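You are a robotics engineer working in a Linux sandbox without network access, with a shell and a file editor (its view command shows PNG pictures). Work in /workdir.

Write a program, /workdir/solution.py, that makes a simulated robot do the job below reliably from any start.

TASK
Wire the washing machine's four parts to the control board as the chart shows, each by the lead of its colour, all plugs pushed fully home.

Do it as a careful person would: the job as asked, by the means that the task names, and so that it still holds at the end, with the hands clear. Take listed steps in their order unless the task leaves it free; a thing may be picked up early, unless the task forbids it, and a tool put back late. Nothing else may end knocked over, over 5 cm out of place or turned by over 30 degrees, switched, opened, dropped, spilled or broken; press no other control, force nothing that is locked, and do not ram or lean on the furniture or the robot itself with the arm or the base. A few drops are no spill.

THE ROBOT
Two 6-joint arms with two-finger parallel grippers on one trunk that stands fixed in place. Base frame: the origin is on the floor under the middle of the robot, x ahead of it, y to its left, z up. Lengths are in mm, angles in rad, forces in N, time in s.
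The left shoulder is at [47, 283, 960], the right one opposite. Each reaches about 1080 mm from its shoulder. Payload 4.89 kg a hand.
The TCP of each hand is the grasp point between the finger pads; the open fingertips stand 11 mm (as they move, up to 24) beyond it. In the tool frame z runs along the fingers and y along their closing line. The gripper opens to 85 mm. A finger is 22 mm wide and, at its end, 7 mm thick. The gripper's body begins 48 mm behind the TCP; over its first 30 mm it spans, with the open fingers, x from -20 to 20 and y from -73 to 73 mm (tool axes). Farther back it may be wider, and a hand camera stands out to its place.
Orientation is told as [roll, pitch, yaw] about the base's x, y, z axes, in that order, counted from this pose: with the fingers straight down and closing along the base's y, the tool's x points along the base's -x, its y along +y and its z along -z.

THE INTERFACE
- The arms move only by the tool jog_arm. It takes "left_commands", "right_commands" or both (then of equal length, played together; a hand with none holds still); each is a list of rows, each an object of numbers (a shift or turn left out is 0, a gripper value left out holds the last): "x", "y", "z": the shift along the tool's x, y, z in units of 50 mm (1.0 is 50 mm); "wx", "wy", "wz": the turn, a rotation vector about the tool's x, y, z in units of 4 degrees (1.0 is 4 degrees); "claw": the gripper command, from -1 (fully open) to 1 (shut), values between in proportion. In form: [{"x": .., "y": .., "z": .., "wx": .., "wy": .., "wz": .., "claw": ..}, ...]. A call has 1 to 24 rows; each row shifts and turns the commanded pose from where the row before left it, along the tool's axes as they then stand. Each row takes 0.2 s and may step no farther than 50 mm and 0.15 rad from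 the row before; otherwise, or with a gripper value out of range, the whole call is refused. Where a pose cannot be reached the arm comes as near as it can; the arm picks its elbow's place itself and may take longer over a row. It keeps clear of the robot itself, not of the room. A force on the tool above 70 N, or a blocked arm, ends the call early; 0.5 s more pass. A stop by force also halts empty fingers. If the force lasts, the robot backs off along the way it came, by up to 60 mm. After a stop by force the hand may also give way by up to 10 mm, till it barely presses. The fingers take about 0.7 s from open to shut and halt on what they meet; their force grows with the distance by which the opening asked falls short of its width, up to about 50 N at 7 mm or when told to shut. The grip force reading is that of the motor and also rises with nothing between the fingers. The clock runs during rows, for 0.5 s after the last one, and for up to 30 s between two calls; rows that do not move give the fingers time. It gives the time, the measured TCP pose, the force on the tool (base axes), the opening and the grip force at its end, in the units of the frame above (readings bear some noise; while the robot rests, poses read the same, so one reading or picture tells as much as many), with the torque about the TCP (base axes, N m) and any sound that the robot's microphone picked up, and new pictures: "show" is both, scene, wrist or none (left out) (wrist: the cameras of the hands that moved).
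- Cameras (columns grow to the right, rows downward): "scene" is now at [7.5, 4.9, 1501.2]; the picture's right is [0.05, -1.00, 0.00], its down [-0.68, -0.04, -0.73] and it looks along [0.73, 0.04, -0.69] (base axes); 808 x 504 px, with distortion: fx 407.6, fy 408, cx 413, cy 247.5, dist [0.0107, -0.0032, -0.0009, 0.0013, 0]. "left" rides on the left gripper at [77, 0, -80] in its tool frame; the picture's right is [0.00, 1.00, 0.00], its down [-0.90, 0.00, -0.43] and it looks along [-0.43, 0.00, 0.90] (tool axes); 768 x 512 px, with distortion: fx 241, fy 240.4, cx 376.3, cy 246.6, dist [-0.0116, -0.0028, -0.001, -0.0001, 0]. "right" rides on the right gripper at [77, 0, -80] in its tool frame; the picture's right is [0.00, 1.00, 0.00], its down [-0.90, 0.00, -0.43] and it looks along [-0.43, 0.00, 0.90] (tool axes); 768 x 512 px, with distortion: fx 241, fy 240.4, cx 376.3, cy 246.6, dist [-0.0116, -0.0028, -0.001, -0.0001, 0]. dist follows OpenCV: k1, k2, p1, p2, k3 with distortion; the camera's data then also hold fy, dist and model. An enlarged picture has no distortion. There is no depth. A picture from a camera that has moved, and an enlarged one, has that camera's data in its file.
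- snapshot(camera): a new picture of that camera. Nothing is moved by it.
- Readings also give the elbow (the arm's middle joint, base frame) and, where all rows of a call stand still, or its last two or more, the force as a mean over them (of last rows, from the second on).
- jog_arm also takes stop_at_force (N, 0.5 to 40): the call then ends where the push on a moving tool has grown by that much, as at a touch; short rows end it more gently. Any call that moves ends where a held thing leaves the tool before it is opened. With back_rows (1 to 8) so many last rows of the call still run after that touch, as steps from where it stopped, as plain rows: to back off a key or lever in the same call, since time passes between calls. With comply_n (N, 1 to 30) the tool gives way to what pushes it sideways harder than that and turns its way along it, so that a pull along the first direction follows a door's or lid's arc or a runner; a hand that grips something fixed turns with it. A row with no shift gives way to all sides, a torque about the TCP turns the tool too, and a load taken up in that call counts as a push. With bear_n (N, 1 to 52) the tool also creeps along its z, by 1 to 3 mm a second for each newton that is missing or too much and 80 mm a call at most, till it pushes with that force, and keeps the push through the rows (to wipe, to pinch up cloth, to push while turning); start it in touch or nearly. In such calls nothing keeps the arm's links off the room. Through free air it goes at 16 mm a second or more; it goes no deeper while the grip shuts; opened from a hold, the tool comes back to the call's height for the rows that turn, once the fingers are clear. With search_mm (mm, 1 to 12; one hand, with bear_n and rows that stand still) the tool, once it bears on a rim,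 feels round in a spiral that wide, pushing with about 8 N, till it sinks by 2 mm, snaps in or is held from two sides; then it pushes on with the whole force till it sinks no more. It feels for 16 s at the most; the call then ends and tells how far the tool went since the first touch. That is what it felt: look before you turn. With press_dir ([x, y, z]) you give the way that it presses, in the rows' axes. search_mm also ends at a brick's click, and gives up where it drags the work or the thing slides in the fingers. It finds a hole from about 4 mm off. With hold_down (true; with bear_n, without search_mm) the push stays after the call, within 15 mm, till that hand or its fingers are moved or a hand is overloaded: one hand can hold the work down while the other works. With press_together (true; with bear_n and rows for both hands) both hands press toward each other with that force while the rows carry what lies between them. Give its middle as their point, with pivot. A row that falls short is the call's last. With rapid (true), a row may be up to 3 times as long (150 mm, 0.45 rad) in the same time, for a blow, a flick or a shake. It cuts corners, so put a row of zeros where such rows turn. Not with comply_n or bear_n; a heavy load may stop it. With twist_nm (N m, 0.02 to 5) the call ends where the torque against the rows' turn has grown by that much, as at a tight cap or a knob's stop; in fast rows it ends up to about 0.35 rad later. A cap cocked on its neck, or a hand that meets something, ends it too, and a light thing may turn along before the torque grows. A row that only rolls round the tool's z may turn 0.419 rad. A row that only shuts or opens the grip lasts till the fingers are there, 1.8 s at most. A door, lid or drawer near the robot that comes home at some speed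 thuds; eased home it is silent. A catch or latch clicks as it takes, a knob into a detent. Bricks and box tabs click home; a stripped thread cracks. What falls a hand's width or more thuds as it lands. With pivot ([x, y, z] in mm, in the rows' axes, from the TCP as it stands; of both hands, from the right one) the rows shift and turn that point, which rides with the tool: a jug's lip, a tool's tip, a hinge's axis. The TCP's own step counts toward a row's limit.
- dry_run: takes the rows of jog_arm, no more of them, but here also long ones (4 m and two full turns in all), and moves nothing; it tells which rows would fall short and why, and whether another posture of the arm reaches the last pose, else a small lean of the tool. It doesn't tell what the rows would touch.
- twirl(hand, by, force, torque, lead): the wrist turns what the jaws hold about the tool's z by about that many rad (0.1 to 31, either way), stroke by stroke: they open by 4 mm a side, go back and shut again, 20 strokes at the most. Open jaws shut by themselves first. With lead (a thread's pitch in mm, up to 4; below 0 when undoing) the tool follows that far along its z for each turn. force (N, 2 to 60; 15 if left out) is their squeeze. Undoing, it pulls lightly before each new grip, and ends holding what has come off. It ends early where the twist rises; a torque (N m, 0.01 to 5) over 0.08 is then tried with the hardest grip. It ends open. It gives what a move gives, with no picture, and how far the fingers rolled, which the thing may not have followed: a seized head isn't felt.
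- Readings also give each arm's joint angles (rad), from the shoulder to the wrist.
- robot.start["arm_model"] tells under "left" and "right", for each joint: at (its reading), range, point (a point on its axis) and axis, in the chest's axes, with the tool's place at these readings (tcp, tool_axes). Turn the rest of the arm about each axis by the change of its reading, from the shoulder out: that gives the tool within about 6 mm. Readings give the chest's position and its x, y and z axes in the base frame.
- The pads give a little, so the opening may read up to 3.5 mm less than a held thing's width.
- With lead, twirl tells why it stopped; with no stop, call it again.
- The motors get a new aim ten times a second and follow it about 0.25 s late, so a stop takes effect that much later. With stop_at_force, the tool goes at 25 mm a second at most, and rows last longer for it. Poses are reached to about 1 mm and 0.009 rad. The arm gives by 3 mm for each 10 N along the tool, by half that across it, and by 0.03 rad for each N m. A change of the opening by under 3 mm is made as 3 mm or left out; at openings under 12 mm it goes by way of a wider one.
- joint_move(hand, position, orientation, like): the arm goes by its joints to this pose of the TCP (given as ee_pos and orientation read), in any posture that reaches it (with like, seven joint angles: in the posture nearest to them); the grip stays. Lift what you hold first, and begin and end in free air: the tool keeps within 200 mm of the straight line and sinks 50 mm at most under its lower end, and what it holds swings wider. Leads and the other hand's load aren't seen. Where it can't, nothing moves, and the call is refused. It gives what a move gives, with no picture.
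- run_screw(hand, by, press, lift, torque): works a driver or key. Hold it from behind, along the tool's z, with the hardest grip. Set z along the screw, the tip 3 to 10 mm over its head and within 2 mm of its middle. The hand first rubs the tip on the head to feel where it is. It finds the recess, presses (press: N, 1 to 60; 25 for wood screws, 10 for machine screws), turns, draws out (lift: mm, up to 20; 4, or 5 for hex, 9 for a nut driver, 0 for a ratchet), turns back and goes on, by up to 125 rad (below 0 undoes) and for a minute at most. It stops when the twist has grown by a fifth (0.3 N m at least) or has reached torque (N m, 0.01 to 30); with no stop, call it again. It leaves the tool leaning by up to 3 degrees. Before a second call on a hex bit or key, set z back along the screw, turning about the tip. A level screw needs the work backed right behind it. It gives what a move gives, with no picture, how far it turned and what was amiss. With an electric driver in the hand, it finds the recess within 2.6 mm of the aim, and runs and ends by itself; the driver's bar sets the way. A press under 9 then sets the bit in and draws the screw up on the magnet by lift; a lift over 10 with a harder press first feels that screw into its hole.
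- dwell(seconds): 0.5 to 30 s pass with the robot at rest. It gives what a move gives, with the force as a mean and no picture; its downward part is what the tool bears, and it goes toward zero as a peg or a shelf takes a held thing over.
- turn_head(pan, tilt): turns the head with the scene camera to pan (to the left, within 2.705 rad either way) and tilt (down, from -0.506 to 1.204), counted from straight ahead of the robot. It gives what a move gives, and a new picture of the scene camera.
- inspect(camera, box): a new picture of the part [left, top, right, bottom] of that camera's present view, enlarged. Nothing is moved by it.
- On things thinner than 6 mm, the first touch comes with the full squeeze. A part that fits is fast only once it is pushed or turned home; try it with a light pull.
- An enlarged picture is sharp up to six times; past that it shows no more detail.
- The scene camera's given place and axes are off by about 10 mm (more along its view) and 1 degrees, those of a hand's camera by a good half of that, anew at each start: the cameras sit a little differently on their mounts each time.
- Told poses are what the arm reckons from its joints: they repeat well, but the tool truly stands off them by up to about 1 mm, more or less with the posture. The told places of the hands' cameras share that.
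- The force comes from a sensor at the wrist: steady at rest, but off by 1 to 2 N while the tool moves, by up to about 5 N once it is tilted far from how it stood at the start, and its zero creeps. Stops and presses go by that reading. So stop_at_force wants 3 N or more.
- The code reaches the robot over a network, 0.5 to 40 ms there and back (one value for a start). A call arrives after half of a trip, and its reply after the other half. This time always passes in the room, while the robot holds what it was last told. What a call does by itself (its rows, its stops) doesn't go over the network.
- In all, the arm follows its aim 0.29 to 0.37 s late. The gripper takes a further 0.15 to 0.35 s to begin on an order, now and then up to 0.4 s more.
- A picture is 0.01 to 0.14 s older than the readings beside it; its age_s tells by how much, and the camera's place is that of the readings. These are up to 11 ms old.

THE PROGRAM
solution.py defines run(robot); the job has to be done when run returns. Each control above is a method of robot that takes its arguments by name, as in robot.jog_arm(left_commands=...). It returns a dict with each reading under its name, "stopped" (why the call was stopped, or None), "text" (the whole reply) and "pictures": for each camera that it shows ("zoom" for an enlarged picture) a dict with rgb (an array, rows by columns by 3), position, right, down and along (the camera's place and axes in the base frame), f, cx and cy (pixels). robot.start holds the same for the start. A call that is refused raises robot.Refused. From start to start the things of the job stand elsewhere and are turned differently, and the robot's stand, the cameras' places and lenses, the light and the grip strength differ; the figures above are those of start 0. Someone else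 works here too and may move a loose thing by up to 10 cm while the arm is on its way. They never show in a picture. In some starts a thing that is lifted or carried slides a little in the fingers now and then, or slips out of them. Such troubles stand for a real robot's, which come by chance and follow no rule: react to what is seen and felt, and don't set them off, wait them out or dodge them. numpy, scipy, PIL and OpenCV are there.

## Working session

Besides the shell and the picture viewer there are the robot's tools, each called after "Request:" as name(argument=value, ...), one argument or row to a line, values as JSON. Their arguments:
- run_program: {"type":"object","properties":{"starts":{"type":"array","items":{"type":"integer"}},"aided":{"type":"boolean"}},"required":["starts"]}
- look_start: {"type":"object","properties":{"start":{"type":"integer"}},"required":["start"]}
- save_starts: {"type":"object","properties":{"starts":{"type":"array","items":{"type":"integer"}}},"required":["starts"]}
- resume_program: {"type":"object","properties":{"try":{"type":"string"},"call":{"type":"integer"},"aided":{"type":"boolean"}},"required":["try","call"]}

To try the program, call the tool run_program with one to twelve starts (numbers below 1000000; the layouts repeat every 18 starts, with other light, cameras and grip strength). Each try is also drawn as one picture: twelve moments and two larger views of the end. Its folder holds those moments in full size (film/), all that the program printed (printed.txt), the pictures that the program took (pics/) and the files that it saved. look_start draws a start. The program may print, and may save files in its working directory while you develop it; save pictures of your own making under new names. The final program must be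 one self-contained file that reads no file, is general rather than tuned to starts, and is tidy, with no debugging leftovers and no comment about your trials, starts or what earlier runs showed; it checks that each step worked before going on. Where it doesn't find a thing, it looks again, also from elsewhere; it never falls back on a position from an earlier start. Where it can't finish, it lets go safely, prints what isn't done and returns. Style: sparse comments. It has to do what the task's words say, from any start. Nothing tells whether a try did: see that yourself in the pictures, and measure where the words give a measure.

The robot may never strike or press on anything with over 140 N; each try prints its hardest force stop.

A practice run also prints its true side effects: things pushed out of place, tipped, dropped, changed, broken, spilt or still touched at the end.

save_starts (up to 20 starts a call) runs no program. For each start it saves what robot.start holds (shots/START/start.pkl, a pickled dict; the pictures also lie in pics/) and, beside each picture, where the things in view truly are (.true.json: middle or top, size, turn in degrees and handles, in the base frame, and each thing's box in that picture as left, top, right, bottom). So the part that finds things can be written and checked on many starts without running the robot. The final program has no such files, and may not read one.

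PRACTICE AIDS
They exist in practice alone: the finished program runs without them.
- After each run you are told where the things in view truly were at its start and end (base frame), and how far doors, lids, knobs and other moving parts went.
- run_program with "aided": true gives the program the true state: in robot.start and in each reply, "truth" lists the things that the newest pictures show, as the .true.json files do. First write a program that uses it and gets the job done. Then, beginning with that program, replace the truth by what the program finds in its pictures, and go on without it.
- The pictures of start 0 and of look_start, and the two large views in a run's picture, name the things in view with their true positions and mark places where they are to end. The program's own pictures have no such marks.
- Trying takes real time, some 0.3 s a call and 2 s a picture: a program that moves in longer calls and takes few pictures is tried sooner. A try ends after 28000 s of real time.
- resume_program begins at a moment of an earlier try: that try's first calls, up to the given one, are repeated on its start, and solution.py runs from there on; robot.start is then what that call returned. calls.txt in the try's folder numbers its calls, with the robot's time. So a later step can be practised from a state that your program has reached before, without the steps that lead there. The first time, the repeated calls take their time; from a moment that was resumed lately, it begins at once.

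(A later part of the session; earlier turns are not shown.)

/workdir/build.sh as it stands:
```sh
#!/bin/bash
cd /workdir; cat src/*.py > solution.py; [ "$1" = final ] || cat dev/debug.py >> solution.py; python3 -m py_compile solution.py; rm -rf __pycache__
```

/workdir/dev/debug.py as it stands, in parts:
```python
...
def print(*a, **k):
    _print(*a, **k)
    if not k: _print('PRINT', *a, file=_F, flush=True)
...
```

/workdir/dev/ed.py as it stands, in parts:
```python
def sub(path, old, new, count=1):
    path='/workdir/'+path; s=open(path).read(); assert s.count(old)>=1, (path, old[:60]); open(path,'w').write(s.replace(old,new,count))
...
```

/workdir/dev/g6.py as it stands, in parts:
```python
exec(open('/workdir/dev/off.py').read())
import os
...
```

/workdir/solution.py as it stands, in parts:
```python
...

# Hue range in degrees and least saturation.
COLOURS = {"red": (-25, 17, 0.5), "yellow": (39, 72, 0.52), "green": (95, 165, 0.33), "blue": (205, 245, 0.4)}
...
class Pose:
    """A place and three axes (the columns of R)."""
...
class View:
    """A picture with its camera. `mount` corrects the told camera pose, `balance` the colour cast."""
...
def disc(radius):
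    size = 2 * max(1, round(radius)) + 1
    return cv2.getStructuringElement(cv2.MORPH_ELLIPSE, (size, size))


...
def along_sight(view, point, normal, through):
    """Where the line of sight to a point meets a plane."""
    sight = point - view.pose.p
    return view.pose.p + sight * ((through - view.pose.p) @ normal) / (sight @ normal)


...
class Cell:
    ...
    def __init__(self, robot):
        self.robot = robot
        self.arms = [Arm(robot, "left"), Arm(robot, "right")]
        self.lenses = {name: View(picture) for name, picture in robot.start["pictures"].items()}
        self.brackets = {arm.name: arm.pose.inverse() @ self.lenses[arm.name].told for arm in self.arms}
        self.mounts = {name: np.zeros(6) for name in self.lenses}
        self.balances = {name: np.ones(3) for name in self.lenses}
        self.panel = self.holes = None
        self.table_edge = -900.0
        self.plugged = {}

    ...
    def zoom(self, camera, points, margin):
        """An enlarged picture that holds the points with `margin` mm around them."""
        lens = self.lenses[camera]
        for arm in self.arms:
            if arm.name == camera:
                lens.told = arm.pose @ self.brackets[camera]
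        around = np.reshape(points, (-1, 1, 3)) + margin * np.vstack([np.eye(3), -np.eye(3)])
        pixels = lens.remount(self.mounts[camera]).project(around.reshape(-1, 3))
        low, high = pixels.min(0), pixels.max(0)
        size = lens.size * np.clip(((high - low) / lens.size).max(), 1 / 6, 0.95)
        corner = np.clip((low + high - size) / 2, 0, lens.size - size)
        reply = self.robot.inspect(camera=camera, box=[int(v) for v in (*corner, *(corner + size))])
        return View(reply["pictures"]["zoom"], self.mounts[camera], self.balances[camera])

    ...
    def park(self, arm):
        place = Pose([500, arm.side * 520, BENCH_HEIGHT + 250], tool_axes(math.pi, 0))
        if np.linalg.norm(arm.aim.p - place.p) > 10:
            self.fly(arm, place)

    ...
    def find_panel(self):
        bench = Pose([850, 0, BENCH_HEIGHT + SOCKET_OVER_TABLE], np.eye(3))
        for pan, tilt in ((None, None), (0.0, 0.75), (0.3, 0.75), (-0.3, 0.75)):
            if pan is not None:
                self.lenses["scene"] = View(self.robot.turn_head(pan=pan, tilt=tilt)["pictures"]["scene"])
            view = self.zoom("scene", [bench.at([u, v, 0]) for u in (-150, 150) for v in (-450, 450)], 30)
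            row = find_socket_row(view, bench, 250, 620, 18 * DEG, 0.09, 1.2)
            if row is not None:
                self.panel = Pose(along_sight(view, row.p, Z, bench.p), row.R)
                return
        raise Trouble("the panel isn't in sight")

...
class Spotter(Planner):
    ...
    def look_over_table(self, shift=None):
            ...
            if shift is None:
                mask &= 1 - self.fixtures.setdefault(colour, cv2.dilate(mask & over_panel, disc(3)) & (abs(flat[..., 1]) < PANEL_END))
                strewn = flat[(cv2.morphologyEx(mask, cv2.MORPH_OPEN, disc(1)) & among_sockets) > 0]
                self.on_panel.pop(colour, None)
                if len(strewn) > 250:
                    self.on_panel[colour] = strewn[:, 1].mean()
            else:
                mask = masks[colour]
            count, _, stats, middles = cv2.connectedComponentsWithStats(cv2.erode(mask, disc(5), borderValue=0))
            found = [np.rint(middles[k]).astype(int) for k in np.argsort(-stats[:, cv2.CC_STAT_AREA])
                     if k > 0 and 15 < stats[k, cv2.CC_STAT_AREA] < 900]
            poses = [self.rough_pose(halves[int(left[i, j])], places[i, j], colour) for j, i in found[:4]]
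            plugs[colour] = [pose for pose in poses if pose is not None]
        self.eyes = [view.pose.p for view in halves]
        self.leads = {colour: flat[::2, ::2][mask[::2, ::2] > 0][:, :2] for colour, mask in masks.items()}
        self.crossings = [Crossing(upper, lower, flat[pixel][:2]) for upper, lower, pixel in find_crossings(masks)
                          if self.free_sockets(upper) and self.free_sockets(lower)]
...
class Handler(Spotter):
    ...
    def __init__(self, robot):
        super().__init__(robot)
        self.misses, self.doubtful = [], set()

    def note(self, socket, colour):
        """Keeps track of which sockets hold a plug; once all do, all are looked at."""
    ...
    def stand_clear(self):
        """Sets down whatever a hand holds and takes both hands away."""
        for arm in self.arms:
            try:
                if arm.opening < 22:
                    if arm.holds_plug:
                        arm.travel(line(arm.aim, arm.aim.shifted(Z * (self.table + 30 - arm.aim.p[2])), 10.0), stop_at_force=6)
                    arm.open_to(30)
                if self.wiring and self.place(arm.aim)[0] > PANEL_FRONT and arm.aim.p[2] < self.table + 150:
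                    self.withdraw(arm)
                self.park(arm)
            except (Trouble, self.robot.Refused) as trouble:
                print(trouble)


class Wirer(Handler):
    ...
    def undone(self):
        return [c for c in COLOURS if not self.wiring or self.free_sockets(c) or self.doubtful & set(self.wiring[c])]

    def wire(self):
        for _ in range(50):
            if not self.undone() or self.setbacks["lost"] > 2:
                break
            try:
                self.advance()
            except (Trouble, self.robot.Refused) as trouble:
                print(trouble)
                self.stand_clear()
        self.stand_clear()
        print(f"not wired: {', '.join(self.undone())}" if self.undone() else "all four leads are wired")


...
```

```bash
cd /workdir && cat src/e_plan.py; cat dev/ed.py; cat dev/debug.py
```

```text
def rolled(degrees):
    return Pose(np.zeros(3), plug_axes(0, 0, degrees * DEG))


def stance_of(plug):
    """The plug's axes, turned so that the fingers close along y and come from z, and its width between them."""
    nose = plug.R[:, 0]
    upright = abs(nose[2]) > 0.75
    roll = max((0, 90, 180, 270), key=lambda roll: (plug @ rolled(roll)).R[:, 2] @ (-X if upright else Z))
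    stance = plug @ rolled(roll)
    if not upright:
        # The closing fingers turn a plug straight by this much.
        stance = stance @ rolled(np.clip(angle_about(nose, stance.R[:, 2], Z) / DEG, -22, 22))
    return stance, 2 * BODY[2 if roll % 180 else 1]


class Grasp:
    """A way to take a plug, with the hand leaning over its cable; `grip` is the plug in the tool's axes."""

    def __init__(self, arm, stance, width, lean, rise, flipped=False):
        way = -1 if flipped else 1
        R = tool_axes(math.pi * flipped, way * lean * DEG)
        # The fingertip's rear corner dips beside the body; its front corner leaves room for a cable under it.
        corner = np.array([BODY[0] - 6 - 2 * FINGER_HALF_WIDTH * math.cos(lean * DEG), 0, rise + width / 2 - BODY[1] - BODY[2]])
        tool = Pose(corner + R @ [way * FINGER_HALF_WIDTH, 0, -FINGER_TIP], R)
        self.arm, self.width, self.opening = arm, width, width + 12
        self.kind = (arm.name, lean, flipped)
        self.pose, self.grip = stance @ tool, tool.inverse() @ rolled(0 if width > BODY[1] + BODY[2] else 90)
        self.away = Z if abs(stance.R[2, 0]) < 0.5 else -self.pose.R[:, 2]


def holding_spheres(grip):
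    width = 2 * (BODY @ abs(grip.R[1]))
    return np.vstack([hand_spheres(width), np.r_[grip.p, 7], np.r_[grip.at(X * 20), 4]])


def seat_pose(socket, way):
    """A plug that is home in the socket, one way round or the other."""
    wide = socket.R[:, 0] * way
    return Pose(socket.p + Z * BODY[0], np.column_stack([-Z, wide, np.cross(-Z, wide)]))


def reach_cost(spare):
    return max(0.0, 1 - spare / 50) ** 2


def lane_points(start, lane, end, count):
    """Evenly spaced places (u, v) that lead over to a lane, along it and from there to the end."""
    corners = np.array([start[:2], (lane, 0.7 * start[1] + 0.3 * end[1]), (lane, end[1]), end[:2]])
    lengths = np.r_[0, np.cumsum(np.linalg.norm(np.diff(corners, axis=0), axis=1) + 1e-6)]
    count = max(count, math.ceil(lengths[-1] / 18))
    return np.column_stack([np.interp(np.arange(1, count + 1) / count * lengths[-1], lengths, c) for c in corners.T])


def within(points, centre, radius):
    offsets = points - centre
    return centre + offsets * np.minimum(1, radius / (np.linalg.norm(offsets, axis=-1, keepdims=True) + 1e-6))


def trail(points, tail, last_reach):
    """The track of a lead's far plug as the near one passes the points, and by how much the lead is shoved."""
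    track, shove, slack = [tail], 0.0, max(LEAD_LENGTH - 20 - np.linalg.norm(points[0] - tail), 0)
    for point, reach in zip(points, np.linspace(LEAD_LENGTH, last_reach, len(points))):
        shove = max(shove, reach - slack - np.linalg.norm(track[-1] - point))
        track.append(within(track[-1], point, reach))
    return np.array(track), shove


# `goal` is a socket's index or a pose on the table, `way` the tool's poses from the grasp to just short of it.
Move = collections.namedtuple("Move", "cost grasp goal way")
NO_MOVE = Move(math.inf, None, None, None)
Crossing = collections.namedtuple("Crossing", "upper lower place")


def cheapest(*moves):
    return min(moves, key=lambda move: move.cost)


class Planner(Cell):
    """Chooses grasps and ways. The leads are springy, so they are pulled, never shoved or twisted if it can be helped."""

    def __init__(self, robot):
        super().__init__(robot)
        self.wiring, self.leads, self.other_leads, self.other_plugs, self.crossings = {}, {}, {}, {}, []
        self.on_panel, self.prospects = {}, {}
        self.setbacks = collections.Counter()

    def anchor(self, colour):
        """The socket that holds one end of the lead, or None."""
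        return next((k for k in self.wiring[colour] if k in self.plugged), None)

    def free_sockets(self, colour):
        return [k for k in self.wiring[colour] if k not in self.plugged]

    def covered(self, colour):
        return any(crossing.lower == colour for crossing in self.crossings)

    def outward(self, socket):
        """The way along the row from the lead's other socket to this one; the hand leans that way."""
        partner = next(sum(pair) - socket for pair in self.wiring.values() if socket in pair)
        return np.sign(SOCKET_ROW[socket] - SOCKET_ROW[partner])

    def leans_inward(self, pose, socket):
        return pose.R[:, 2] @ self.panel.R[:, 1] * self.outward(socket) > 0.2

    def stoop_cost(self, pose, socket):
        """A hand that leans low over the next plug catches that plug's lead on the way out."""
        lean = -pose.R[:, 2] @ self.panel.R[:, 1]
        over_plug = any(0 < (SOCKET_ROW[k] - SOCKET_ROW[socket]) * np.sign(lean) < 60 for k in self.plugged)
        return over_plug * np.clip((abs(lean) - math.sin(39 * DEG)) * 30, 0, 3)

    def hindrance(self, colour):
        """How much the lead, once wired, is in the way of the knuckles and the camera at the other free sockets."""
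        own, total = SOCKET_ROW[list(self.wiring[colour])], 0
        for k in set(range(len(SOCKET_ROW))) - set(self.plugged) - set(self.wiring[colour]):
            knuckle, camera = SOCKET_ROW[k] + self.outward(k) * np.array([60, 140])
            total += (own.min() < knuckle < own.max()) + 2 * (abs(own - camera).min() < 25)
        return total

    def place(self, pose):
        return self.panel.local(pose.p)[:2]

    def lying(self, place, yaw):
        return self.panel @ Pose([*place, BODY[2] - SOCKET_OVER_TABLE], plug_axes(yaw, 0, 0))

    def dragged(self, plug, along, place, now_along):
        """How a plug comes to lie at another place; it keeps its side up and its angle to the lead's chord."""
        if abs(plug.R[2, 0]) > 0.75:
            return self.lying(place, now_along)
        bend = np.clip(wrap(bearing(self.panel.R.T @ plug.R[:, 0]) - along), -50 * DEG, 50 * DEG)
        flat = self.lying(place, now_along + bend)
        return flat if abs(plug.R[2, 2]) > abs(plug.R[2, 1]) else flat.shifted(Z * (BODY[1] - BODY[2])) @ rolled(90)

    def sprung(self, anchor, angle):
        """How the free plug comes to lie when its lead points that way from the socket."""
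        place = (Y * SOCKET_ROW[anchor] + level(angle) * LEAD_SPAN)[:2]
        return self.lying(place, angle + math.copysign(12 * DEG, angle))

    def crowding(self, colour, plug):
        """0 where the fingers' places beside the plug are free, 1 where a cable lies there, more for a plug."""
        spots = self.panel.local(plug.at([[x, 0, 0] for x in (-12, 0)]))[:, :2]
        cable, body = (others[colour].query(spots)[0].min() for others in (self.other_leads, self.other_plugs))
        return float(np.clip((34 - cable) / 12, 0, 1) + 4 * np.clip((38 - body) / 10, 0, 1))

    def place_cost(self, colour, plug):
        u, v = self.place(plug)
        on_panel = np.clip(min(u - PANEL_FRONT + 45, PANEL_END + 45 - abs(v)) / 12, 0, 3)
        return self.crowding(colour, plug) + on_panel + max(0, self.table_edge + 65 - u) / 12

    def trail_cost(self, colour, track, shove):
        """A plug that is dragged along pushes other leads about, and hooks those that its own lead crosses."""
        steps = np.linalg.norm(np.diff(track, axis=0), axis=1)
        brushed = steps @ (self.other_leads[colour].query(track[1:])[0] < 12)
        hooks = any(colour in crossing[:2] and steps.sum() > np.linalg.norm(crossing.place - track[0]) for crossing in self.crossings)
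        return min(brushed / 150, 0.8) + 1.5 * hooks + max(0, shove - 35) / 20

    def grasps(self, colour, plug, leans, flips=(False,)):
        """Grasps that an arm can make, each with its cost; the first lean is the best."""
        found, rise = [], 5.5 if self.crowding(colour, plug) > 0.3 else 2.5
        stance, width = stance_of(plug)
        for arm, lean, flipped in itertools.product(self.arms, leans, flips):
            for higher in (0, 3, 6):
                grasp = Grasp(arm, stance, width, lean, rise + higher, flipped)
                spare = min(self.spare_reach(arm, grasp.pose.shifted(grasp.away * up), hand_spheres(grasp.opening), 0.5)
                            for up in (0, 70))
                if spare > 8:
                    found.append((reach_cost(spare) + abs(lean - leans[0]) / 30 + higher / 6 + self.setbacks[colour, grasp.kind], grasp))
                if spare > 8 or rise + higher > 8 or arm.linkage.solve(grasp.pose)[1] < 8:
                    break
        return found

    def front_grasps(self, socket, gap):
        """Grasps on a plug that stands in its socket, the best first; from the front the hand keeps clear of the arches."""
        options = self.grasps(self.plugged[socket], seat_pose(self.socket(socket), 1).shifted(Z * gap), (35, 45, 28, 55))
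        return [grasp for _, grasp in sorted(options, key=lambda option: option[0] - option[1].arm.side * option[1].pose.p[1] / 500)]

    def at_gate(self, home):
        return home.shifted(self.panel.R[:, 0] * GATE + Z * (CARRY_HEIGHT - SOCKET_OVER_TABLE - BODY[0]))

    def homes(self, colour, arm, grip, target):
        """The tool's poses, with their costs, for a plug held like this that is home in the target socket."""
        twisted = 0.8 + self.hindrance(colour)
        for way in (1, -1):
            pose = seat_pose(self.socket(target), way) @ grip.inverse()
            spare = min(self.spare_reach(arm, p, hand_spheres(30), 0.3) for p in (pose, pose.shifted(-35 * pose.R[:, 2])))
            if spare > 4:
                yield reach_cost(spare) + twisted * self.leans_inward(pose, target) + self.stoop_cost(pose, target), pose

    def insertions(self, colour, plug, target):
        """Cost, grasp and home pose for each way to put the plug straight into the target socket."""
        grasps = self.grasps(colour, plug, (58, 64, 52, 46, 40, 34))
        grasps += [(cost + 2.5, grasp) for cost, grasp in self.grasps(colour, plug, (36, 42, 30), (True,))]
        return sorted(((cost + extra + (spin_between(grasp.pose.R, home.R) / 2) ** 2, grasp, home) for cost, grasp in grasps
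                       for extra, home in self.homes(colour, grasp.arm, grasp.grip, target)), key=lambda option: option[0])

    def prospect(self, colour, anchor, angle):
        """The cost of the lead's second plug if the lead comes to point that way from its first socket."""
        total = 3.0 * (angle * self.outward(anchor) > 0)
        for step in (math.floor(angle / (5 * DEG)), math.ceil(angle / (5 * DEG))):
            if (anchor, step) not in self.prospects:
                options = self.insertions(colour, self.sprung(anchor, step * 5 * DEG), sum(self.wiring[colour]) - anchor)
                self.prospects[anchor, step] = min([option[0] for option in options] + [8.0])
            total += self.prospects[anchor, step] / 2
        return total + self.place_cost(colour, self.sprung(anchor, angle))

    def best_lane(self, colour, plug, tail, target):
        """Cost and lane for pulling a lead to the target socket, by where that leaves its other plug."""
        if tail is None:
            return 0.0, GATE
        found, socket = [], np.array([0, SOCKET_ROW[target]])
        for lane in np.arange(GATE, self.table_edge + 35, -24):
            track, shove = trail(lane_points(self.place(plug), lane, socket, 16), self.place(tail), LEAD_SPAN)
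            cost = self.trail_cost(colour, track, shove)
            found.append((cost + (self.prospect(colour, target, bearing(track[-1] - socket)) if cost < 5 else 8), lane))
        return min(found)

    def wirings(self, colour, plug, tail, limit):
        """Cost, grasp, target, home pose and lane for each way to plug this end in that costs less than the limit."""
        found = []
        for target in self.free_sockets(colour):
            cost, lane = self.best_lane(colour, plug, tail, target)
            cost += self.crowding(colour, plug)
            if cost < limit:
                found += [(cost + extra + 4 * (tail is not None and self.leans_inward(home, target)), grasp, target, home, lane)
                          for extra, grasp, home in self.insertions(colour, plug, target)]
        return sorted((option for option in found if option[0] < limit), key=lambda option: option[0])

    def lifted(self, start, grip):
        """Corners of the tool's way that takes the held plug up and away from the panel."""
        u, v, z = self.panel.local((start @ grip).p)
        forward = min(GATE - u, 0) if u < PANEL_FRONT or abs(v) < PANEL_END else 0
        up = start.shifted(Z * max(CARRY_HEIGHT - SOCKET_OVER_TABLE - z, 0))
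        away = up.shifted(self.panel.R[:, 0] * forward)
        return [start, away] if u < PANEL_FRONT else [start, up, away]

    def carry_way(self, colour, arm, start, grip, lane, goal):
        """Tool poses that take a held plug up, along the lane and over the goal, or None."""
        lift = through(self.lifted(start, grip), 12.0)
        turns = len(line(Pose(goal.p, start.R), goal, 1.0))
        points = lane_points(self.place(lift[-1] @ grip), lane, self.place(goal @ grip), turns)
        if self.anchor(colour) is not None:
            points = within(points, np.array([0, SOCKET_ROW[self.anchor(colour)]]), LEAD_SPAN + 2)
        heights = np.linspace((lift[-1] @ grip).p[2], self.table + CARRY_HEIGHT, len(points)) - self.panel.p[2]
        axes = [pose.R for pose in line(Pose(np.zeros(3), start.R), Pose(X * (len(points) - 1e-6), goal.R), 1.0)]
        poses = lift + [Pose(self.panel.at([*point, z]) - R @ grip.p, R) for point, z, R in zip(points, heights, axes)]
        return poses if self.passable(arm, [start] + poses, holding_spheres(grip), 1) else None

    def hoist_way(self, colour, arm, start, grip, lane, goal):
        """Tool poses that lift a lead off the panel till it hangs free and lay it out straight, or None."""
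        def outstretched(R, tilt):
            return turned(-self.panel.R[:, 1] * max(tilt - math.asin(R[:, 2] @ self.panel.R[:, 0]), 0)) @ R

        corners, nose = self.lifted(start, grip), (goal @ grip).R[:, 0]
        foot = goal.p - nose * HOIST_HEIGHT
        rising = foot + (corners[-1].p - foot) * [0.7, 0.7, 0] + Z * 0.7 * HOIST_HEIGHT
        for tilt in np.array([0, 25, 50]) * DEG:
            up = [Pose(place, outstretched(start.R, tilt)) for place in (rising, foot + Z * HOIST_HEIGHT)]
            down = [Pose(foot + HOIST_HEIGHT * (Z * math.cos(a) + nose * math.sin(a)), outstretched(goal.R, tilt * math.cos(a)))
                    for a in np.linspace(0, 80 * DEG, 5)]
            poses = through(corners + up + down, 25.0)
            if self.passable(arm, [start] + poses, holding_spheres(grip), 1):
                return poses
        return None

    def resting_places(self, colour, plug, tail):
        """Cost and pose of the places on the table from which the lead's wiring can go on, the best first."""
        anchor, found = self.anchor(colour), []
        if anchor is not None:
            side = np.sign(SOCKET_ROW[self.free_sockets(colour)[0]] - SOCKET_ROW[anchor])
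            for angle in side * np.arange(107.5, 140, 5) * DEG:
                cost = self.prospect(colour, anchor, angle) + self.setbacks[colour, round(angle, 2)]
                found.append((cost, self.lying(self.place(self.sprung(anchor, angle)), angle)))
            return sorted(found, key=lambda option: option[0])
        start, end, states = self.place(plug), self.place(tail), []
        for place in itertools.product(np.arange(-100, self.table_edge + 55, -30), span(480, 40.0)):
            track, shove = trail(lane_points(start, place[0], place, 4), end, LEAD_LENGTH)
            before, after = bearing(start - end), bearing(place - track[-1])
            rest = self.dragged(plug, before, place, after)
            trailed = tail if np.linalg.norm(track[-1] - end) < 30 else self.dragged(tail, before + math.pi, track[-1], after + math.pi)
            cost = self.trail_cost(colour, track, shove) + self.place_cost(colour, rest) + np.linalg.norm(place - start) / 800
            states.append((cost + 2 - 2 * math.cos(after - before), rest, trailed))
        limit = 16.0
        for cost, rest, trailed in sorted(states, key=lambda state: state[0]):
            options = [option for ends in ((rest, trailed), (trailed, rest)) if cost < limit
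                       for option in self.wirings(colour, *ends, limit - cost)[:1]]
            if options:
                found.append((cost + min(option[0] for option in options), rest))
                limit = min(limit, found[-1][0] + 0.3)
        return sorted(found, key=lambda option: option[0])

    def set_down(self, colour, arm, start, grip, rest, find_way):
        """The tool's pose that lays the held plug at `rest`, and the way there; or None."""
        for roll in (0, 180, 90, 270):
            plug = rest @ rolled(roll)
            pose = plug.shifted(Z * (self.table + BODY @ abs(plug.R[2]) + 1 - plug.p[2])) @ grip.inverse()
            if pose.R[2, 2] < -0.3 and abs(pose.R[2, 1]) < 0.2 and self.spare_reach(arm, pose, hand_spheres(32), -1) > 8:
                way = find_way(colour, arm, start, grip, self.place(rest)[0], pose)
                if way:
                    return pose, way
        return None

    def direct_move(self, colour, plug, tail):
        for cost, grasp, target, home, lane in self.wirings(colour, plug, tail, 16.0):
            way = self.carry_way(colour, grasp.arm, grasp.pose, grasp.grip, lane, self.at_gate(home))
            if way:
                return Move(cost, grasp, target, way)
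        return NO_MOVE

    def shifting_move(self, colour, plug, places, find_way):
        """The best way to lay the plug down at one of the places."""
        grasps = self.grasps(colour, plug, (15, 0, 35, 55), (False, True))
        for (cost, grasp), (extra, rest) in sorted(itertools.product(grasps, places), key=lambda pair: pair[0][0] + pair[1][0]):
            landing = self.set_down(colour, grasp.arm, grasp.pose, grasp.grip, rest, find_way)
            if landing:
                return Move(self.crowding(colour, plug) + cost + extra, grasp, *landing)
        return NO_MOVE

    def laid_out_places(self, colour, plug):
        """Cost and pose of the places for a plug whose lead has been hoisted off the panel."""
        found, foot = [], self.on_panel.get(colour, self.place(plug)[1])
        for lane, way in itertools.product((-115, -155), (1, -1)):
            rest = self.lying((lane, foot + way * HOIST_HEIGHT), way * 90 * DEG)
            lead = np.linspace((lane, foot), self.place(rest), 30)
            found.append((self.place_cost(colour, rest) + (self.other_leads[colour].query(lead)[0] < 20).mean()
                          + max(0, abs(lead[-1, 1]) - 440) / 40 - rest.R[:, 0] @ plug.R[:, 0] / 2, rest))
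        return [option for option in found if option[0] < 8]

    def uncrossed_places(self, colour, plug):
        """Cost and pose of the places that swing this end of the lead off another lead that it lies on."""
        own = [(np.linalg.norm(crossing.place - self.place(plug)), crossing.upper) for crossing in self.crossings if colour in crossing[:2]]
        if not own or min(own)[1] != colour or min(own)[0] > 240:
            return []
        length = max(min(own)[0] + 70, 180)
        distances = np.linalg.norm(self.leads[colour] - self.place(plug), axis=1)
        pivot = self.leads[colour][np.argmin(abs(distances - length))]
        end = np.vstack([self.leads[colour][distances < length - 40], self.place(plug)]) - pivot
        found = []
        for swing in span(40 * DEG, 4 * DEG):
            swung = pivot + end @ turned(Z * swing)[:2, :2].T
            rest = self.lying(swung[-1], bearing(self.panel.R.T @ plug.R[:, 0]) + swing)
            apart = self.other_leads[colour].query(swung)[0]
            if apart.min() > 5:
                found.append((self.place_cost(colour, rest) + max(0, 1 - apart.min() / 20) + abs(swing), rest))
        return found

    def best_move(self, colour, plug, tail):
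        """A lead that lies under another waits if it can, since it would take the other along onto the board."""
        if tail is not None and colour in self.on_panel:
            return self.shifting_move(colour, plug, self.laid_out_places(colour, plug), self.hoist_way)
        move = self.direct_move(colour, plug, tail)
        if move.cost > 1.8:
            shift = self.shifting_move(colour, plug, self.resting_places(colour, plug, tail), self.carry_way)
            move = cheapest(move, shift._replace(cost=shift.cost + 1.3 + 0.5 * self.setbacks[colour, "shifted"] ** 2))
        return move._replace(cost=move.cost + 1.5 * self.hindrance(colour) + 12 * self.covered(colour))

    def uncrossing_move(self, colour, plug):
        move = self.shifting_move(colour, plug, self.uncrossed_places(colour, plug), self.carry_way)
        return move._replace(cost=move.cost + 3 * self.setbacks[colour, "uncrossed"])
def sub(path, old, new, count=1):
    path='/workdir/'+path; s=open(path).read(); assert s.count(old)>=1, (path, old[:60]); open(path,'w').write(s.replace(old,new,count))
def cut(path, start, end, new):
    path='/workdir/'+path; s=open(path).read(); i=s.index(start); j=len(s) if end is None else s.index(end,i+1); open(path,'w').write(s[:i]+new+s[j:])
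A,B,C,D,P,F,G=['src/'+n+'.py' for n in ('a_geom','b_vision','c_arm','d_cell','e_plan','f_look','g_job')]


# ---- debug hooks
np.set_printoptions(precision=1, suppress=True, linewidth=200)
import functools, time as _time, pickle as _pk
_W = [None]
_F = open('trace.txt', 'w')
def _pl(v):
    c = _W[0]; e = Rotation.from_matrix(c.panel.R.T @ v.R).as_euler('xyz') / DEG; p = c.panel.local(v.p)
    return f"({p[0]:.0f},{p[1]:.0f},{p[2] + 47:.0f}|{e[2]:.0f},{-e[1]:.0f},{e[0]:.0f})"
def _f(v):
    if isinstance(v, Pose): return _pl(v)
    if isinstance(v, Move): return f"Move({v.cost:.1f} {_f(v.grasp)} {_f(v.goal @ v.grasp.grip if isinstance(v.goal, Pose) else v.goal)})"
    if isinstance(v, Grasp): return f"{v.arm.name[0]}{v.kind[1]}{'f' if v.kind[2] else ''}w{v.width:.0f}"
    if isinstance(v, Arm): return v.name
    if isinstance(v, View): return 'view'
    if isinstance(v, (tuple, list)): return '(' + ', '.join(_f(x) for x in v[:6]) + ')'
    if isinstance(v, float): return f'{v:.2f}'
    return str(v)
def _out(*a): print(*a, file=_F, flush=True)
_print = print
def print(*a, **k):
    _print(*a, **k)
    if not k: _print('PRINT', *a, file=_F, flush=True)
class _Spy:
    def __init__(s, r): s.r, s.start, s.n, s.truth, s.clock, s.Refused = r, r.start, 0, None, 0, r.Refused
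    def __getattr__(s, k):
        f = getattr(s.r, k)
        def g(**kw):
            r = f(**kw); s.n += 1; s.clock = r.get('clock', s.clock)
            if r.get('truth'): s.truth = r['truth']
            ex = [l for l in r['text'].split('\n') if l.startswith(('heard', 'stopped', 'the '))]
            if k == 'jog_arm':
                h = 'left' if 'left_commands' in kw else 'right'
                if ex or r['stopped'] or kw.get('bear_n', 0) > 2:
                    _out(f'      [{s.n}]', kw.get('bear_n', ''), np.array(r[h + '_ee_pos']), 'F', np.array(r[h + '_wrist_force']), 'o', r[h + '_opening'], ' / '.join(e[:90] for e in ex))
            return r
        return g
def _log(*a): _out(f'[{_W[0].robot.n} {_W[0].robot.clock:.0f}s]', *a)
def _trace(cls, name, args=True, after=None):
    f = getattr(cls, name)
    def g(self, *a, **k):
        try: r = f(self, *a, **k)
        except Trouble as t:
            _log(name, 'TROUBLE', t); raise
        _log(name, _f(a) if args else '', '->', _f(r) if after is None else after(self, a, r))
        return r
    setattr(cls, name, g)
_fit = fit_plug; _shares = []
def fit_plug(*a, **k):
    r = _fit(*a, **k); _shares.append(r[0]); return r
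def _truth(self, p):
    t = [t for t in self.robot.truth or [] if 'plug' in t['name']]
    if not t or p is None: return ''
    t = min(t, key=lambda t: np.linalg.norm(t['centre'] - p.p))
    return f"err {p.at(3 * X) - t['centre']} true {t['yaw']} {t['tilt']} {t['foot_top_z']}"
def _g(g): return 'None' if g is None else f"{g.p} {math.atan2(g.R[0, 0], g.R[2, 0]) / DEG:.1f}"
def _vd(v):
    d = dict(v.__dict__); d['told'] = (v.told.p, v.told.R); d['pose'] = (v.pose.p, v.pose.R)
    d['rgb'] = cv2.imencode('.png', v.rgb)[1].tobytes(); return d
def _save(kind, **d):
    c = _W[0]; d['truth'] = c.robot.truth; d['call'] = c.robot.n
    d.update(panel=(c.panel.p, c.panel.R), holes=c.holes, plugged=dict(c.plugged), edge=c.table_edge)
    _pk.dump(d, open(f'rec_{c.robot.n:03d}_{kind}.pkl', 'wb'))
_Z = []
_zoom = Cell.zoom
def _zoom2(self, *a):
    _Z.append(_zoom(self, *a)); del _Z[:-3]; return _Z[-1]
Cell.zoom = _zoom2
def _over(s, a, r):
    if not a or a[0] is None: _save('over', views=[_vd(v) for v in _Z[-2:]])
    return ' '.join(c[0] + ':' + ''.join(_f(p) for p in ps) for c, ps in r.items() if ps) + ' X ' + ' '.join(f'{a[0]}/{b[0]}{p}' for a, b, p in s.crossings) + f' P {[(c[0], round(v)) for c, v in s.on_panel.items() if s.free_sockets(c)]}'
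def _again(s, a, r):
    _save('again', view=_vd(_Z[-1]), plug=(a[1].p, a[1].R))
    return f"{_shares[-1][0].p - a[1].p} {_shares[-1][1]:.2f} {_truth(s, r)}"
def _held(s, a, r):
    _save('held', view=_vd(_Z[-1]), tool=(a[0].pose.p, a[0].pose.R), grip=(a[1].p, a[1].R), arm=a[0].name)
    return f"{_g(a[1])} => {_g(r)} {_shares[-1][1]:.2f} open {a[0].opening} {_truth(s, r and a[0].pose @ r)}"
def _gap(s, a, r):
    _save('gap', view=_vd(a[0]), target=a[1])
    return f"{a[1]} {_f(r)} {_shares[-1][1]:.2f}"
_lp = locate_plug
def locate_plug(views, near, colour, table, taken):
    r = _lp(views, near, colour, table, taken); _log('locate', _f(r), _truth(_W[0], r[0]))
    _save('loose', views=[_vd(v) for v in views], near=near, colour=colour, table=table, out=r[0] and (r[0].p, r[0].R)); return r
_trace(Spotter, 'look_over_table', False, _over)
_trace(Spotter, 'look_again', False, _again)
_trace(Spotter, 'measure_grip', False, _held)
_trace(Spotter, 'gap_under', False, _gap)
_trace(Wirer, 'press_again')
_trace(Spotter, 'look_at_seat')
_trace(Wirer, 'unplug')
_trace(Wirer, 'close_on', False, lambda s, a, r: f"{_f(a[0])} open {a[0].arm.opening} F {a[0].arm.reply[a[0].arm.name + '_finger_force']} dgrip {r.p - a[0].grip.p}")
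_trace(Wirer, 'enter', False, lambda s, a, r: f"{r} tip {a[2].local((a[0].pose @ a[1]).at(NOSE_TIP * X))} spare {a[0].linkage.solve(a[0].pose)[1]:.0f}")
_trace(Wirer, 'push_home', False, lambda s, a, r: f"{a[1]} snap {a[0].heard_snap}")
_trace(Wirer, 'press_on_back', False, lambda s, a, r: f"corner {a[1].local(fingertip_corners(a[0].pose)[0])} open {a[0].opening}")
_trace(Wirer, 'lay_down', False, lambda s, a, r: '')
_trace(Wirer, 'put_back', False, lambda s, a, r: '')
_trace(Cell, 'survey', False, lambda s, a, r: f"{s.panel.p}")
_att = Wirer.attempt
def _attempt(self, *a, **k):
    _log('ATTEMPT', _f(a))
    bm = self.choose_move
    def best(*b):
        m = bm(*b); _log(_f(m[0]._replace(cost=m[0].cost))[:-1] + (' UNCROSS' if m[1] else ' HOIST' if b[2] is not None and b[0] in self.on_panel else '') + ')'); return m
    self.choose_move = best
    try: return _att(self, *a, **k)
    finally: del self.choose_move
Wirer.attempt = _attempt
_init = Wirer.__init__
def _init2(self, robot):
    _init(self, _Spy(robot)); _W[0] = self
Wirer.__init__ = _init2
```

```bash
cd /workdir && cp -r src /tmp/src_v9 && for f in src/*.py; do awk -v f=$f 'length>120 {print f":"NR": "length}' $f; done | wc -l; grep -n '"""' src/*.py | wc -l; ls runs | tail -5; ls dev
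```

```text
53
107
032_start67
032_start68
032_start69
032_start70
032_start72
all18.py
base.py
c1.py
c2.py
c3.py
cells
cross.py
debug.py
e1.py
e2.py
e3.py
e4.py
e5.py
ed.py
g1.py
g2.py
g3.py
g4.py
g5.py
g6.py
h1.py
h2.py
h3.py
h4.py
h5.py
h6.py
h7.py
h8.py
h9.py
k1.py
kin.py
last.sh
mkresume.py
mont.py
off.py
ov.py
over.py
p1.py
p2.py
p3.py
p4.py
panels.pkl
plan0.py
recs.py
s1.py
scenes.py
steps.py
sum.py
t1.py
t2.py
t3.py
t4.py
t5.py
t6.py
t7.py
u1.py
u2.py
vis0.py
x1.py
x2.py
x3.py
```

```bash
cd /workdir && cat > /tmp/edit1.py <<'EOF'
import sys; sys.path.insert(0,'/workdir/dev')
from ed import *
# robustness
sub(D, '''        self.panel = self.holes = None
        self.table_edge = -900.0
''', '''        self.gazes = itertools.chain([None], itertools.cycle(GAZES))
        self.panel = self.holes = None
        self.table_edge = -900.0
''')
sub(D, '''        for pan, tilt in ((None, None), (0.0, 0.75), (0.3, 0.75), (-0.3, 0.75)):
            if pan is not None:
                self.lenses["scene"] = View(self.robot.turn_head(pan=pan, tilt=tilt)["pictures"]["scene"])
''', '''        for gaze in itertools.islice(self.gazes, len(GAZES)):
            if gaze is not None:
                self.lenses["scene"] = View(self.robot.turn_head(pan=gaze[0], tilt=gaze[1])["pictures"]["scene"])
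''')
sub(D, '''                self.panel = Pose(along_sight(view, row.p, Z, bench.p), row.R)
''', '''                self.panel, self.holes = Pose(along_sight(view, row.p, Z, bench.p), row.R), None
''')
sub(A, '''# Hue range in degrees''', '''# Pan and tilt of the head for further looks.
GAZES = ((0.0, 0.7), (0.15, 0.6), (-0.15, 0.6), (0.0, 0.85))

# Hue range in degrees''')
sub(G, '''        for arm in self.arms:
            self.park(arm)
        self.find_panel()
''', '''        self.setbacks["unprepared"] += 1
        for arm in self.arms:
            self.park(arm)
        self.find_panel()
''')
sub(G, '''            if not self.undone() or self.setbacks["lost"] > 2:
''', '''            if not self.undone() or self.setbacks["lost"] > 2 or (not self.wiring and self.setbacks["unprepared"] > 4):
''')
sub(G, '''            except (Trouble, self.robot.Refused) as trouble:
                print(trouble)
                self.stand_clear()
''', '''            except self.faults as fault:
                print(fault)
                self.stand_clear()
''')
sub(G, '''            except (Trouble, self.robot.Refused) as trouble:
                print(trouble)
''', '''            except self.faults as fault:
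                print(fault)
''')
sub(G, '''        self.misses, self.doubtful = [], set()
''', '''        self.misses, self.doubtful = [], set()
        self.faults = (Trouble, robot.Refused, ArithmeticError, LookupError, ValueError, cv2.error)
''')
sub(F, "            count, _, stats, middles = cv2.connectedComponentsWithStats(cv2.erode(mask, disc(5), borderValue=0))",
       "            stats, middles = cv2.connectedComponentsWithStats(cv2.erode(mask, disc(5), borderValue=0))[2:]")
EOF
python3 /tmp/edit1.py && ./build.sh final && cp solution.py /tmp/before_tidy.py && for f in src/*.py; do awk -v f=$f 'length>120 {print f":"NR": "$0}' $f; done
```

```text
src/b_vision.py:199:         mask = cv2.morphologyEx(colour_mask(cv2.GaussianBlur(self.image, (0, 0), 0.8), colour), cv2.MORPH_CLOSE, disc(0.6 / step))
src/b_vision.py:240:             labels = cv2.distanceTransformWithLabels(np.uint8(~crest), cv2.DIST_L2, 5, labelType=cv2.DIST_LABEL_PIXEL)[1]
src/b_vision.py:261:         rows += [([x, y, s * NOSE[2]], Y * np.sign(y), Z * s, 0, "nose") for x in (14.5, 18, 21.5) for y in (-NOSE[1], NOSE[1])]
src/b_vision.py:270: PLUG_BOXES = ((0.6 - BODY, BODY - 0.6), ([0, 0.2 - NOSE[1], 0.2 - NOSE[2]], NOSE - 0.2), ([-30, -1.9, -1.9], [0, 1.9, 1.9]))
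src/b_vision.py:281:     shown = np.where(EDGE_PARTS == "body", a * b < 0, (np.maximum(a, b) > 0) & patch.sees_nose) | (EDGE_PARTS == "sleeve")
src/b_vision.py:311:             weighted = (jacobian * (shown * strength / (1 + (distance / scale) ** 2) ** 2)[..., None]).transpose(0, 2, 1)
src/b_vision.py:314:             share += (shown * strength * np.exp(-(distance / patch.tolerance) ** 2)).sum(1) / np.maximum(shown.sum(1), 15)
src/b_vision.py:333:     return [pose.shifted(pose.R @ step) for pose, _ in fits for step in np.vstack([np.zeros(3), by * np.eye(3), -by * np.eye(3)])]
src/b_vision.py:357:             if miss < 5 and best[1] < 0.5 and plausible(middle) and all(np.linalg.norm(middle - place) > 15 for place in tried):
src/c_arm.py:31:         elbow = math.acos(np.clip((length ** 2 - self.upper ** 2 - self.fore ** 2) / (2 * self.upper * self.fore), -1, 1))
src/c_arm.py:32:         shoulder = math.atan2(forward, up) - math.atan2(self.fore * math.sin(elbow), self.upper + self.fore * math.cos(elbow))
src/c_arm.py:35:         return np.array(angles), self.upper + self.fore - length, np.array([wrist, knuckle, knuckle - pivot * self.offset])
src/c_arm.py:55:         spheres += [(0, side * (gap + 12), -18, 13), (0, side * (gap + 21), -38, 17), (0, side * (gap / 4 + 43.5), -62, 20)]
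src/c_arm.py:73:     return [Pose(a.p + (b.p - a.p) * t, turned(Z * spin * t) @ turned(rest * t) @ a.R) for t in np.arange(1, count + 1) / count]
src/d_cell.py:71:         if spare < 0 or self.clearance(np.vstack([pose.at(spheres[:, :3]), housings]), np.r_[spheres[:, 3], 62, 62, 62]) < margin:
src/d_cell.py:77:         return abs(np.diff(joints, axis=0)).max() < 1 and all(self.spare_reach(arm, p, spheres, margin) > 2 for p in poses[1:])
src/d_cell.py:97:         for (_, up), (_, (station, down)) in sorted(itertools.product(ups, downs), key=lambda pair: pair[0][0] + pair[1][0]):
src/d_cell.py:154:         x = least_squares(errors, np.concatenate([self.mounts[n] for n in names] + [self.holes.ravel()]), loss="soft_l1").x
src/d_cell.py:158:         self.panel = Pose(self.holes.mean(0) - along * SOCKET_ROW.mean(), np.column_stack([np.cross(along, Z), along, Z]))
src/d_cell.py:166:                                             (-30, 190, 100, 180, -25), (-10, 130, 110, 270, 0), (-30, 130, 105, 180, 5)):
src/e_plan.py:26:         corner = np.array([BODY[0] - 6 - 2 * FINGER_HALF_WIDTH * math.cos(lean * DEG), 0, rise + width / 2 - BODY[1] - BODY[2]])
src/e_plan.py:82:     """Chooses grasps and ways. The leads are springy, so they are pulled, never shoved or twisted if it can be helped."""
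src/e_plan.py:156:         hooks = any(colour in crossing[:2] and steps.sum() > np.linalg.norm(crossing.place - track[0]) for crossing in self.crossings)
src/e_plan.py:169:                     found.append((reach_cost(spare) + abs(lean - leans[0]) / 30 + higher / 6 + self.setbacks[colour, grasp.kind], grasp))
src/e_plan.py:175:         """Grasps on a plug that stands in its socket, the best first; from the front the hand keeps clear of the arches."""
src/e_plan.py:176:         options = self.grasps(self.plugged[socket], seat_pose(self.socket(socket), 1).shifted(Z * gap), (35, 45, 28, 55))
src/e_plan.py:177:         return [grasp for _, grasp in sorted(options, key=lambda option: option[0] - option[1].arm.side * option[1].pose.p[1] / 500)]
src/e_plan.py:187:             spare = min(self.spare_reach(arm, p, hand_spheres(30), 0.3) for p in (pose, pose.shifted(-35 * pose.R[:, 2])))
src/e_plan.py:189:                 yield reach_cost(spare) + twisted * self.leans_inward(pose, target) + self.stoop_cost(pose, target), pose
src/e_plan.py:195:         return sorted(((cost + extra + (spin_between(grasp.pose.R, home.R) / 2) ** 2, grasp, home) for cost, grasp in grasps
src/e_plan.py:196:                        for extra, home in self.homes(colour, grasp.arm, grasp.grip, target)), key=lambda option: option[0])
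src/e_plan.py:203:                 options = self.insertions(colour, self.sprung(anchor, step * 5 * DEG), sum(self.wiring[colour]) - anchor)
src/e_plan.py:226:                 found += [(cost + extra + 4 * (tail is not None and self.leans_inward(home, target)), grasp, target, home, lane)
src/e_plan.py:260:             down = [Pose(foot + HOIST_HEIGHT * (Z * math.cos(a) + nose * math.sin(a)), outstretched(goal.R, tilt * math.cos(a)))
src/e_plan.py:281:             trailed = tail if np.linalg.norm(track[-1] - end) < 30 else self.dragged(tail, before + math.pi, track[-1], after + math.pi)
src/e_plan.py:282:             cost = self.trail_cost(colour, track, shove) + self.place_cost(colour, rest) + np.linalg.norm(place - start) / 800
src/e_plan.py:298:             if pose.R[2, 2] < -0.3 and abs(pose.R[2, 1]) < 0.2 and self.spare_reach(arm, pose, hand_spheres(32), -1) > 8:
src/e_plan.py:314:         for (cost, grasp), (extra, rest) in sorted(itertools.product(grasps, places), key=lambda pair: pair[0][0] + pair[1][0]):
src/e_plan.py:332:         own = [(np.linalg.norm(crossing.place - self.place(plug)), crossing.upper) for crossing in self.crossings if colour in crossing[:2]]
src/f_look.py:11:         """A plug's likely pose from one far picture: in its socket, over the table's edge, on the panel or on the table."""
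src/f_look.py:25:         return max((plug, Pose(plug.p, turned(Z * math.pi) @ plug.R)), key=lambda pose: colour_mask(view.sample(pose.at(behind)), colour).sum())
src/f_look.py:28:         self.fly(arm, self.within_reach(arm, self.panel @ Pose([shift - 100, arm.side * 220, 300], tool_axes(math.pi, 10 * DEG))))
src/f_look.py:34:         """Rough poses of the loose plugs by colour, from the head or, with a shift, from the hands; notes where the leads lie."""
src/f_look.py:37:         halves = [self.zoom("scene", [self.panel.at([u, arm.side * v, -40]) for u in (-300, 100) for v in (-20, 620)], 20)
src/f_look.py:49:                 mask &= 1 - self.fixtures.setdefault(colour, cv2.dilate(mask & over_panel, disc(3)) & (abs(flat[..., 1]) < PANEL_END))
src/f_look.py:74:         for u, v, tilt in ((-45, 130, 0), (-45, -130, 0), (-140, 0, -20), (40, 0, 15), (-120, 110, -15), (-120, -110, -15)):
src/f_look.py:102:         plug, share = fit_plug([Edges(self.zoom(arm.name, plug.p, 38), plug.p)], guesses, [5, 5, 0.1, 0.005, 0.005, 0.1])[0]
src/f_look.py:138:                 face = middle + Z * (gap or 0) + (grid(span(7, 1), span(5, 1))[..., ::-1] - X * BODY[1]) @ self.panel.R.T
src/g_job.py:75:         home = max((seat_pose(socket, way) @ grip.inverse() for way in (1, -1)), key=lambda pose: np.trace(pose.R.T @ arm.aim.R))
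src/g_job.py:95:             roomy = self.spare_reach(arm, lower, spheres, 8) > 2 and self.spare_reach(arm, lower.shifted(-Z * 20), spheres, 0.1) > 2
src/g_job.py:101:         for rise, force, front in ((0, 6, -135), (24, 6, -175), (-12, 7, -175), (24, 9, -210), (20, 14, -210), (20, 20, -210)):
src/g_job.py:184:                         arm.travel(line(arm.aim, arm.aim.shifted(Z * (self.table + 30 - arm.aim.p[2])), 10.0), stop_at_force=6)
src/g_job.py:223:         return next((k for k in self.free_sockets(colour) if plug.R[2, 0] < -0.85 and np.linalg.norm(plug.p - self.holes[k]) < 25), None)
```

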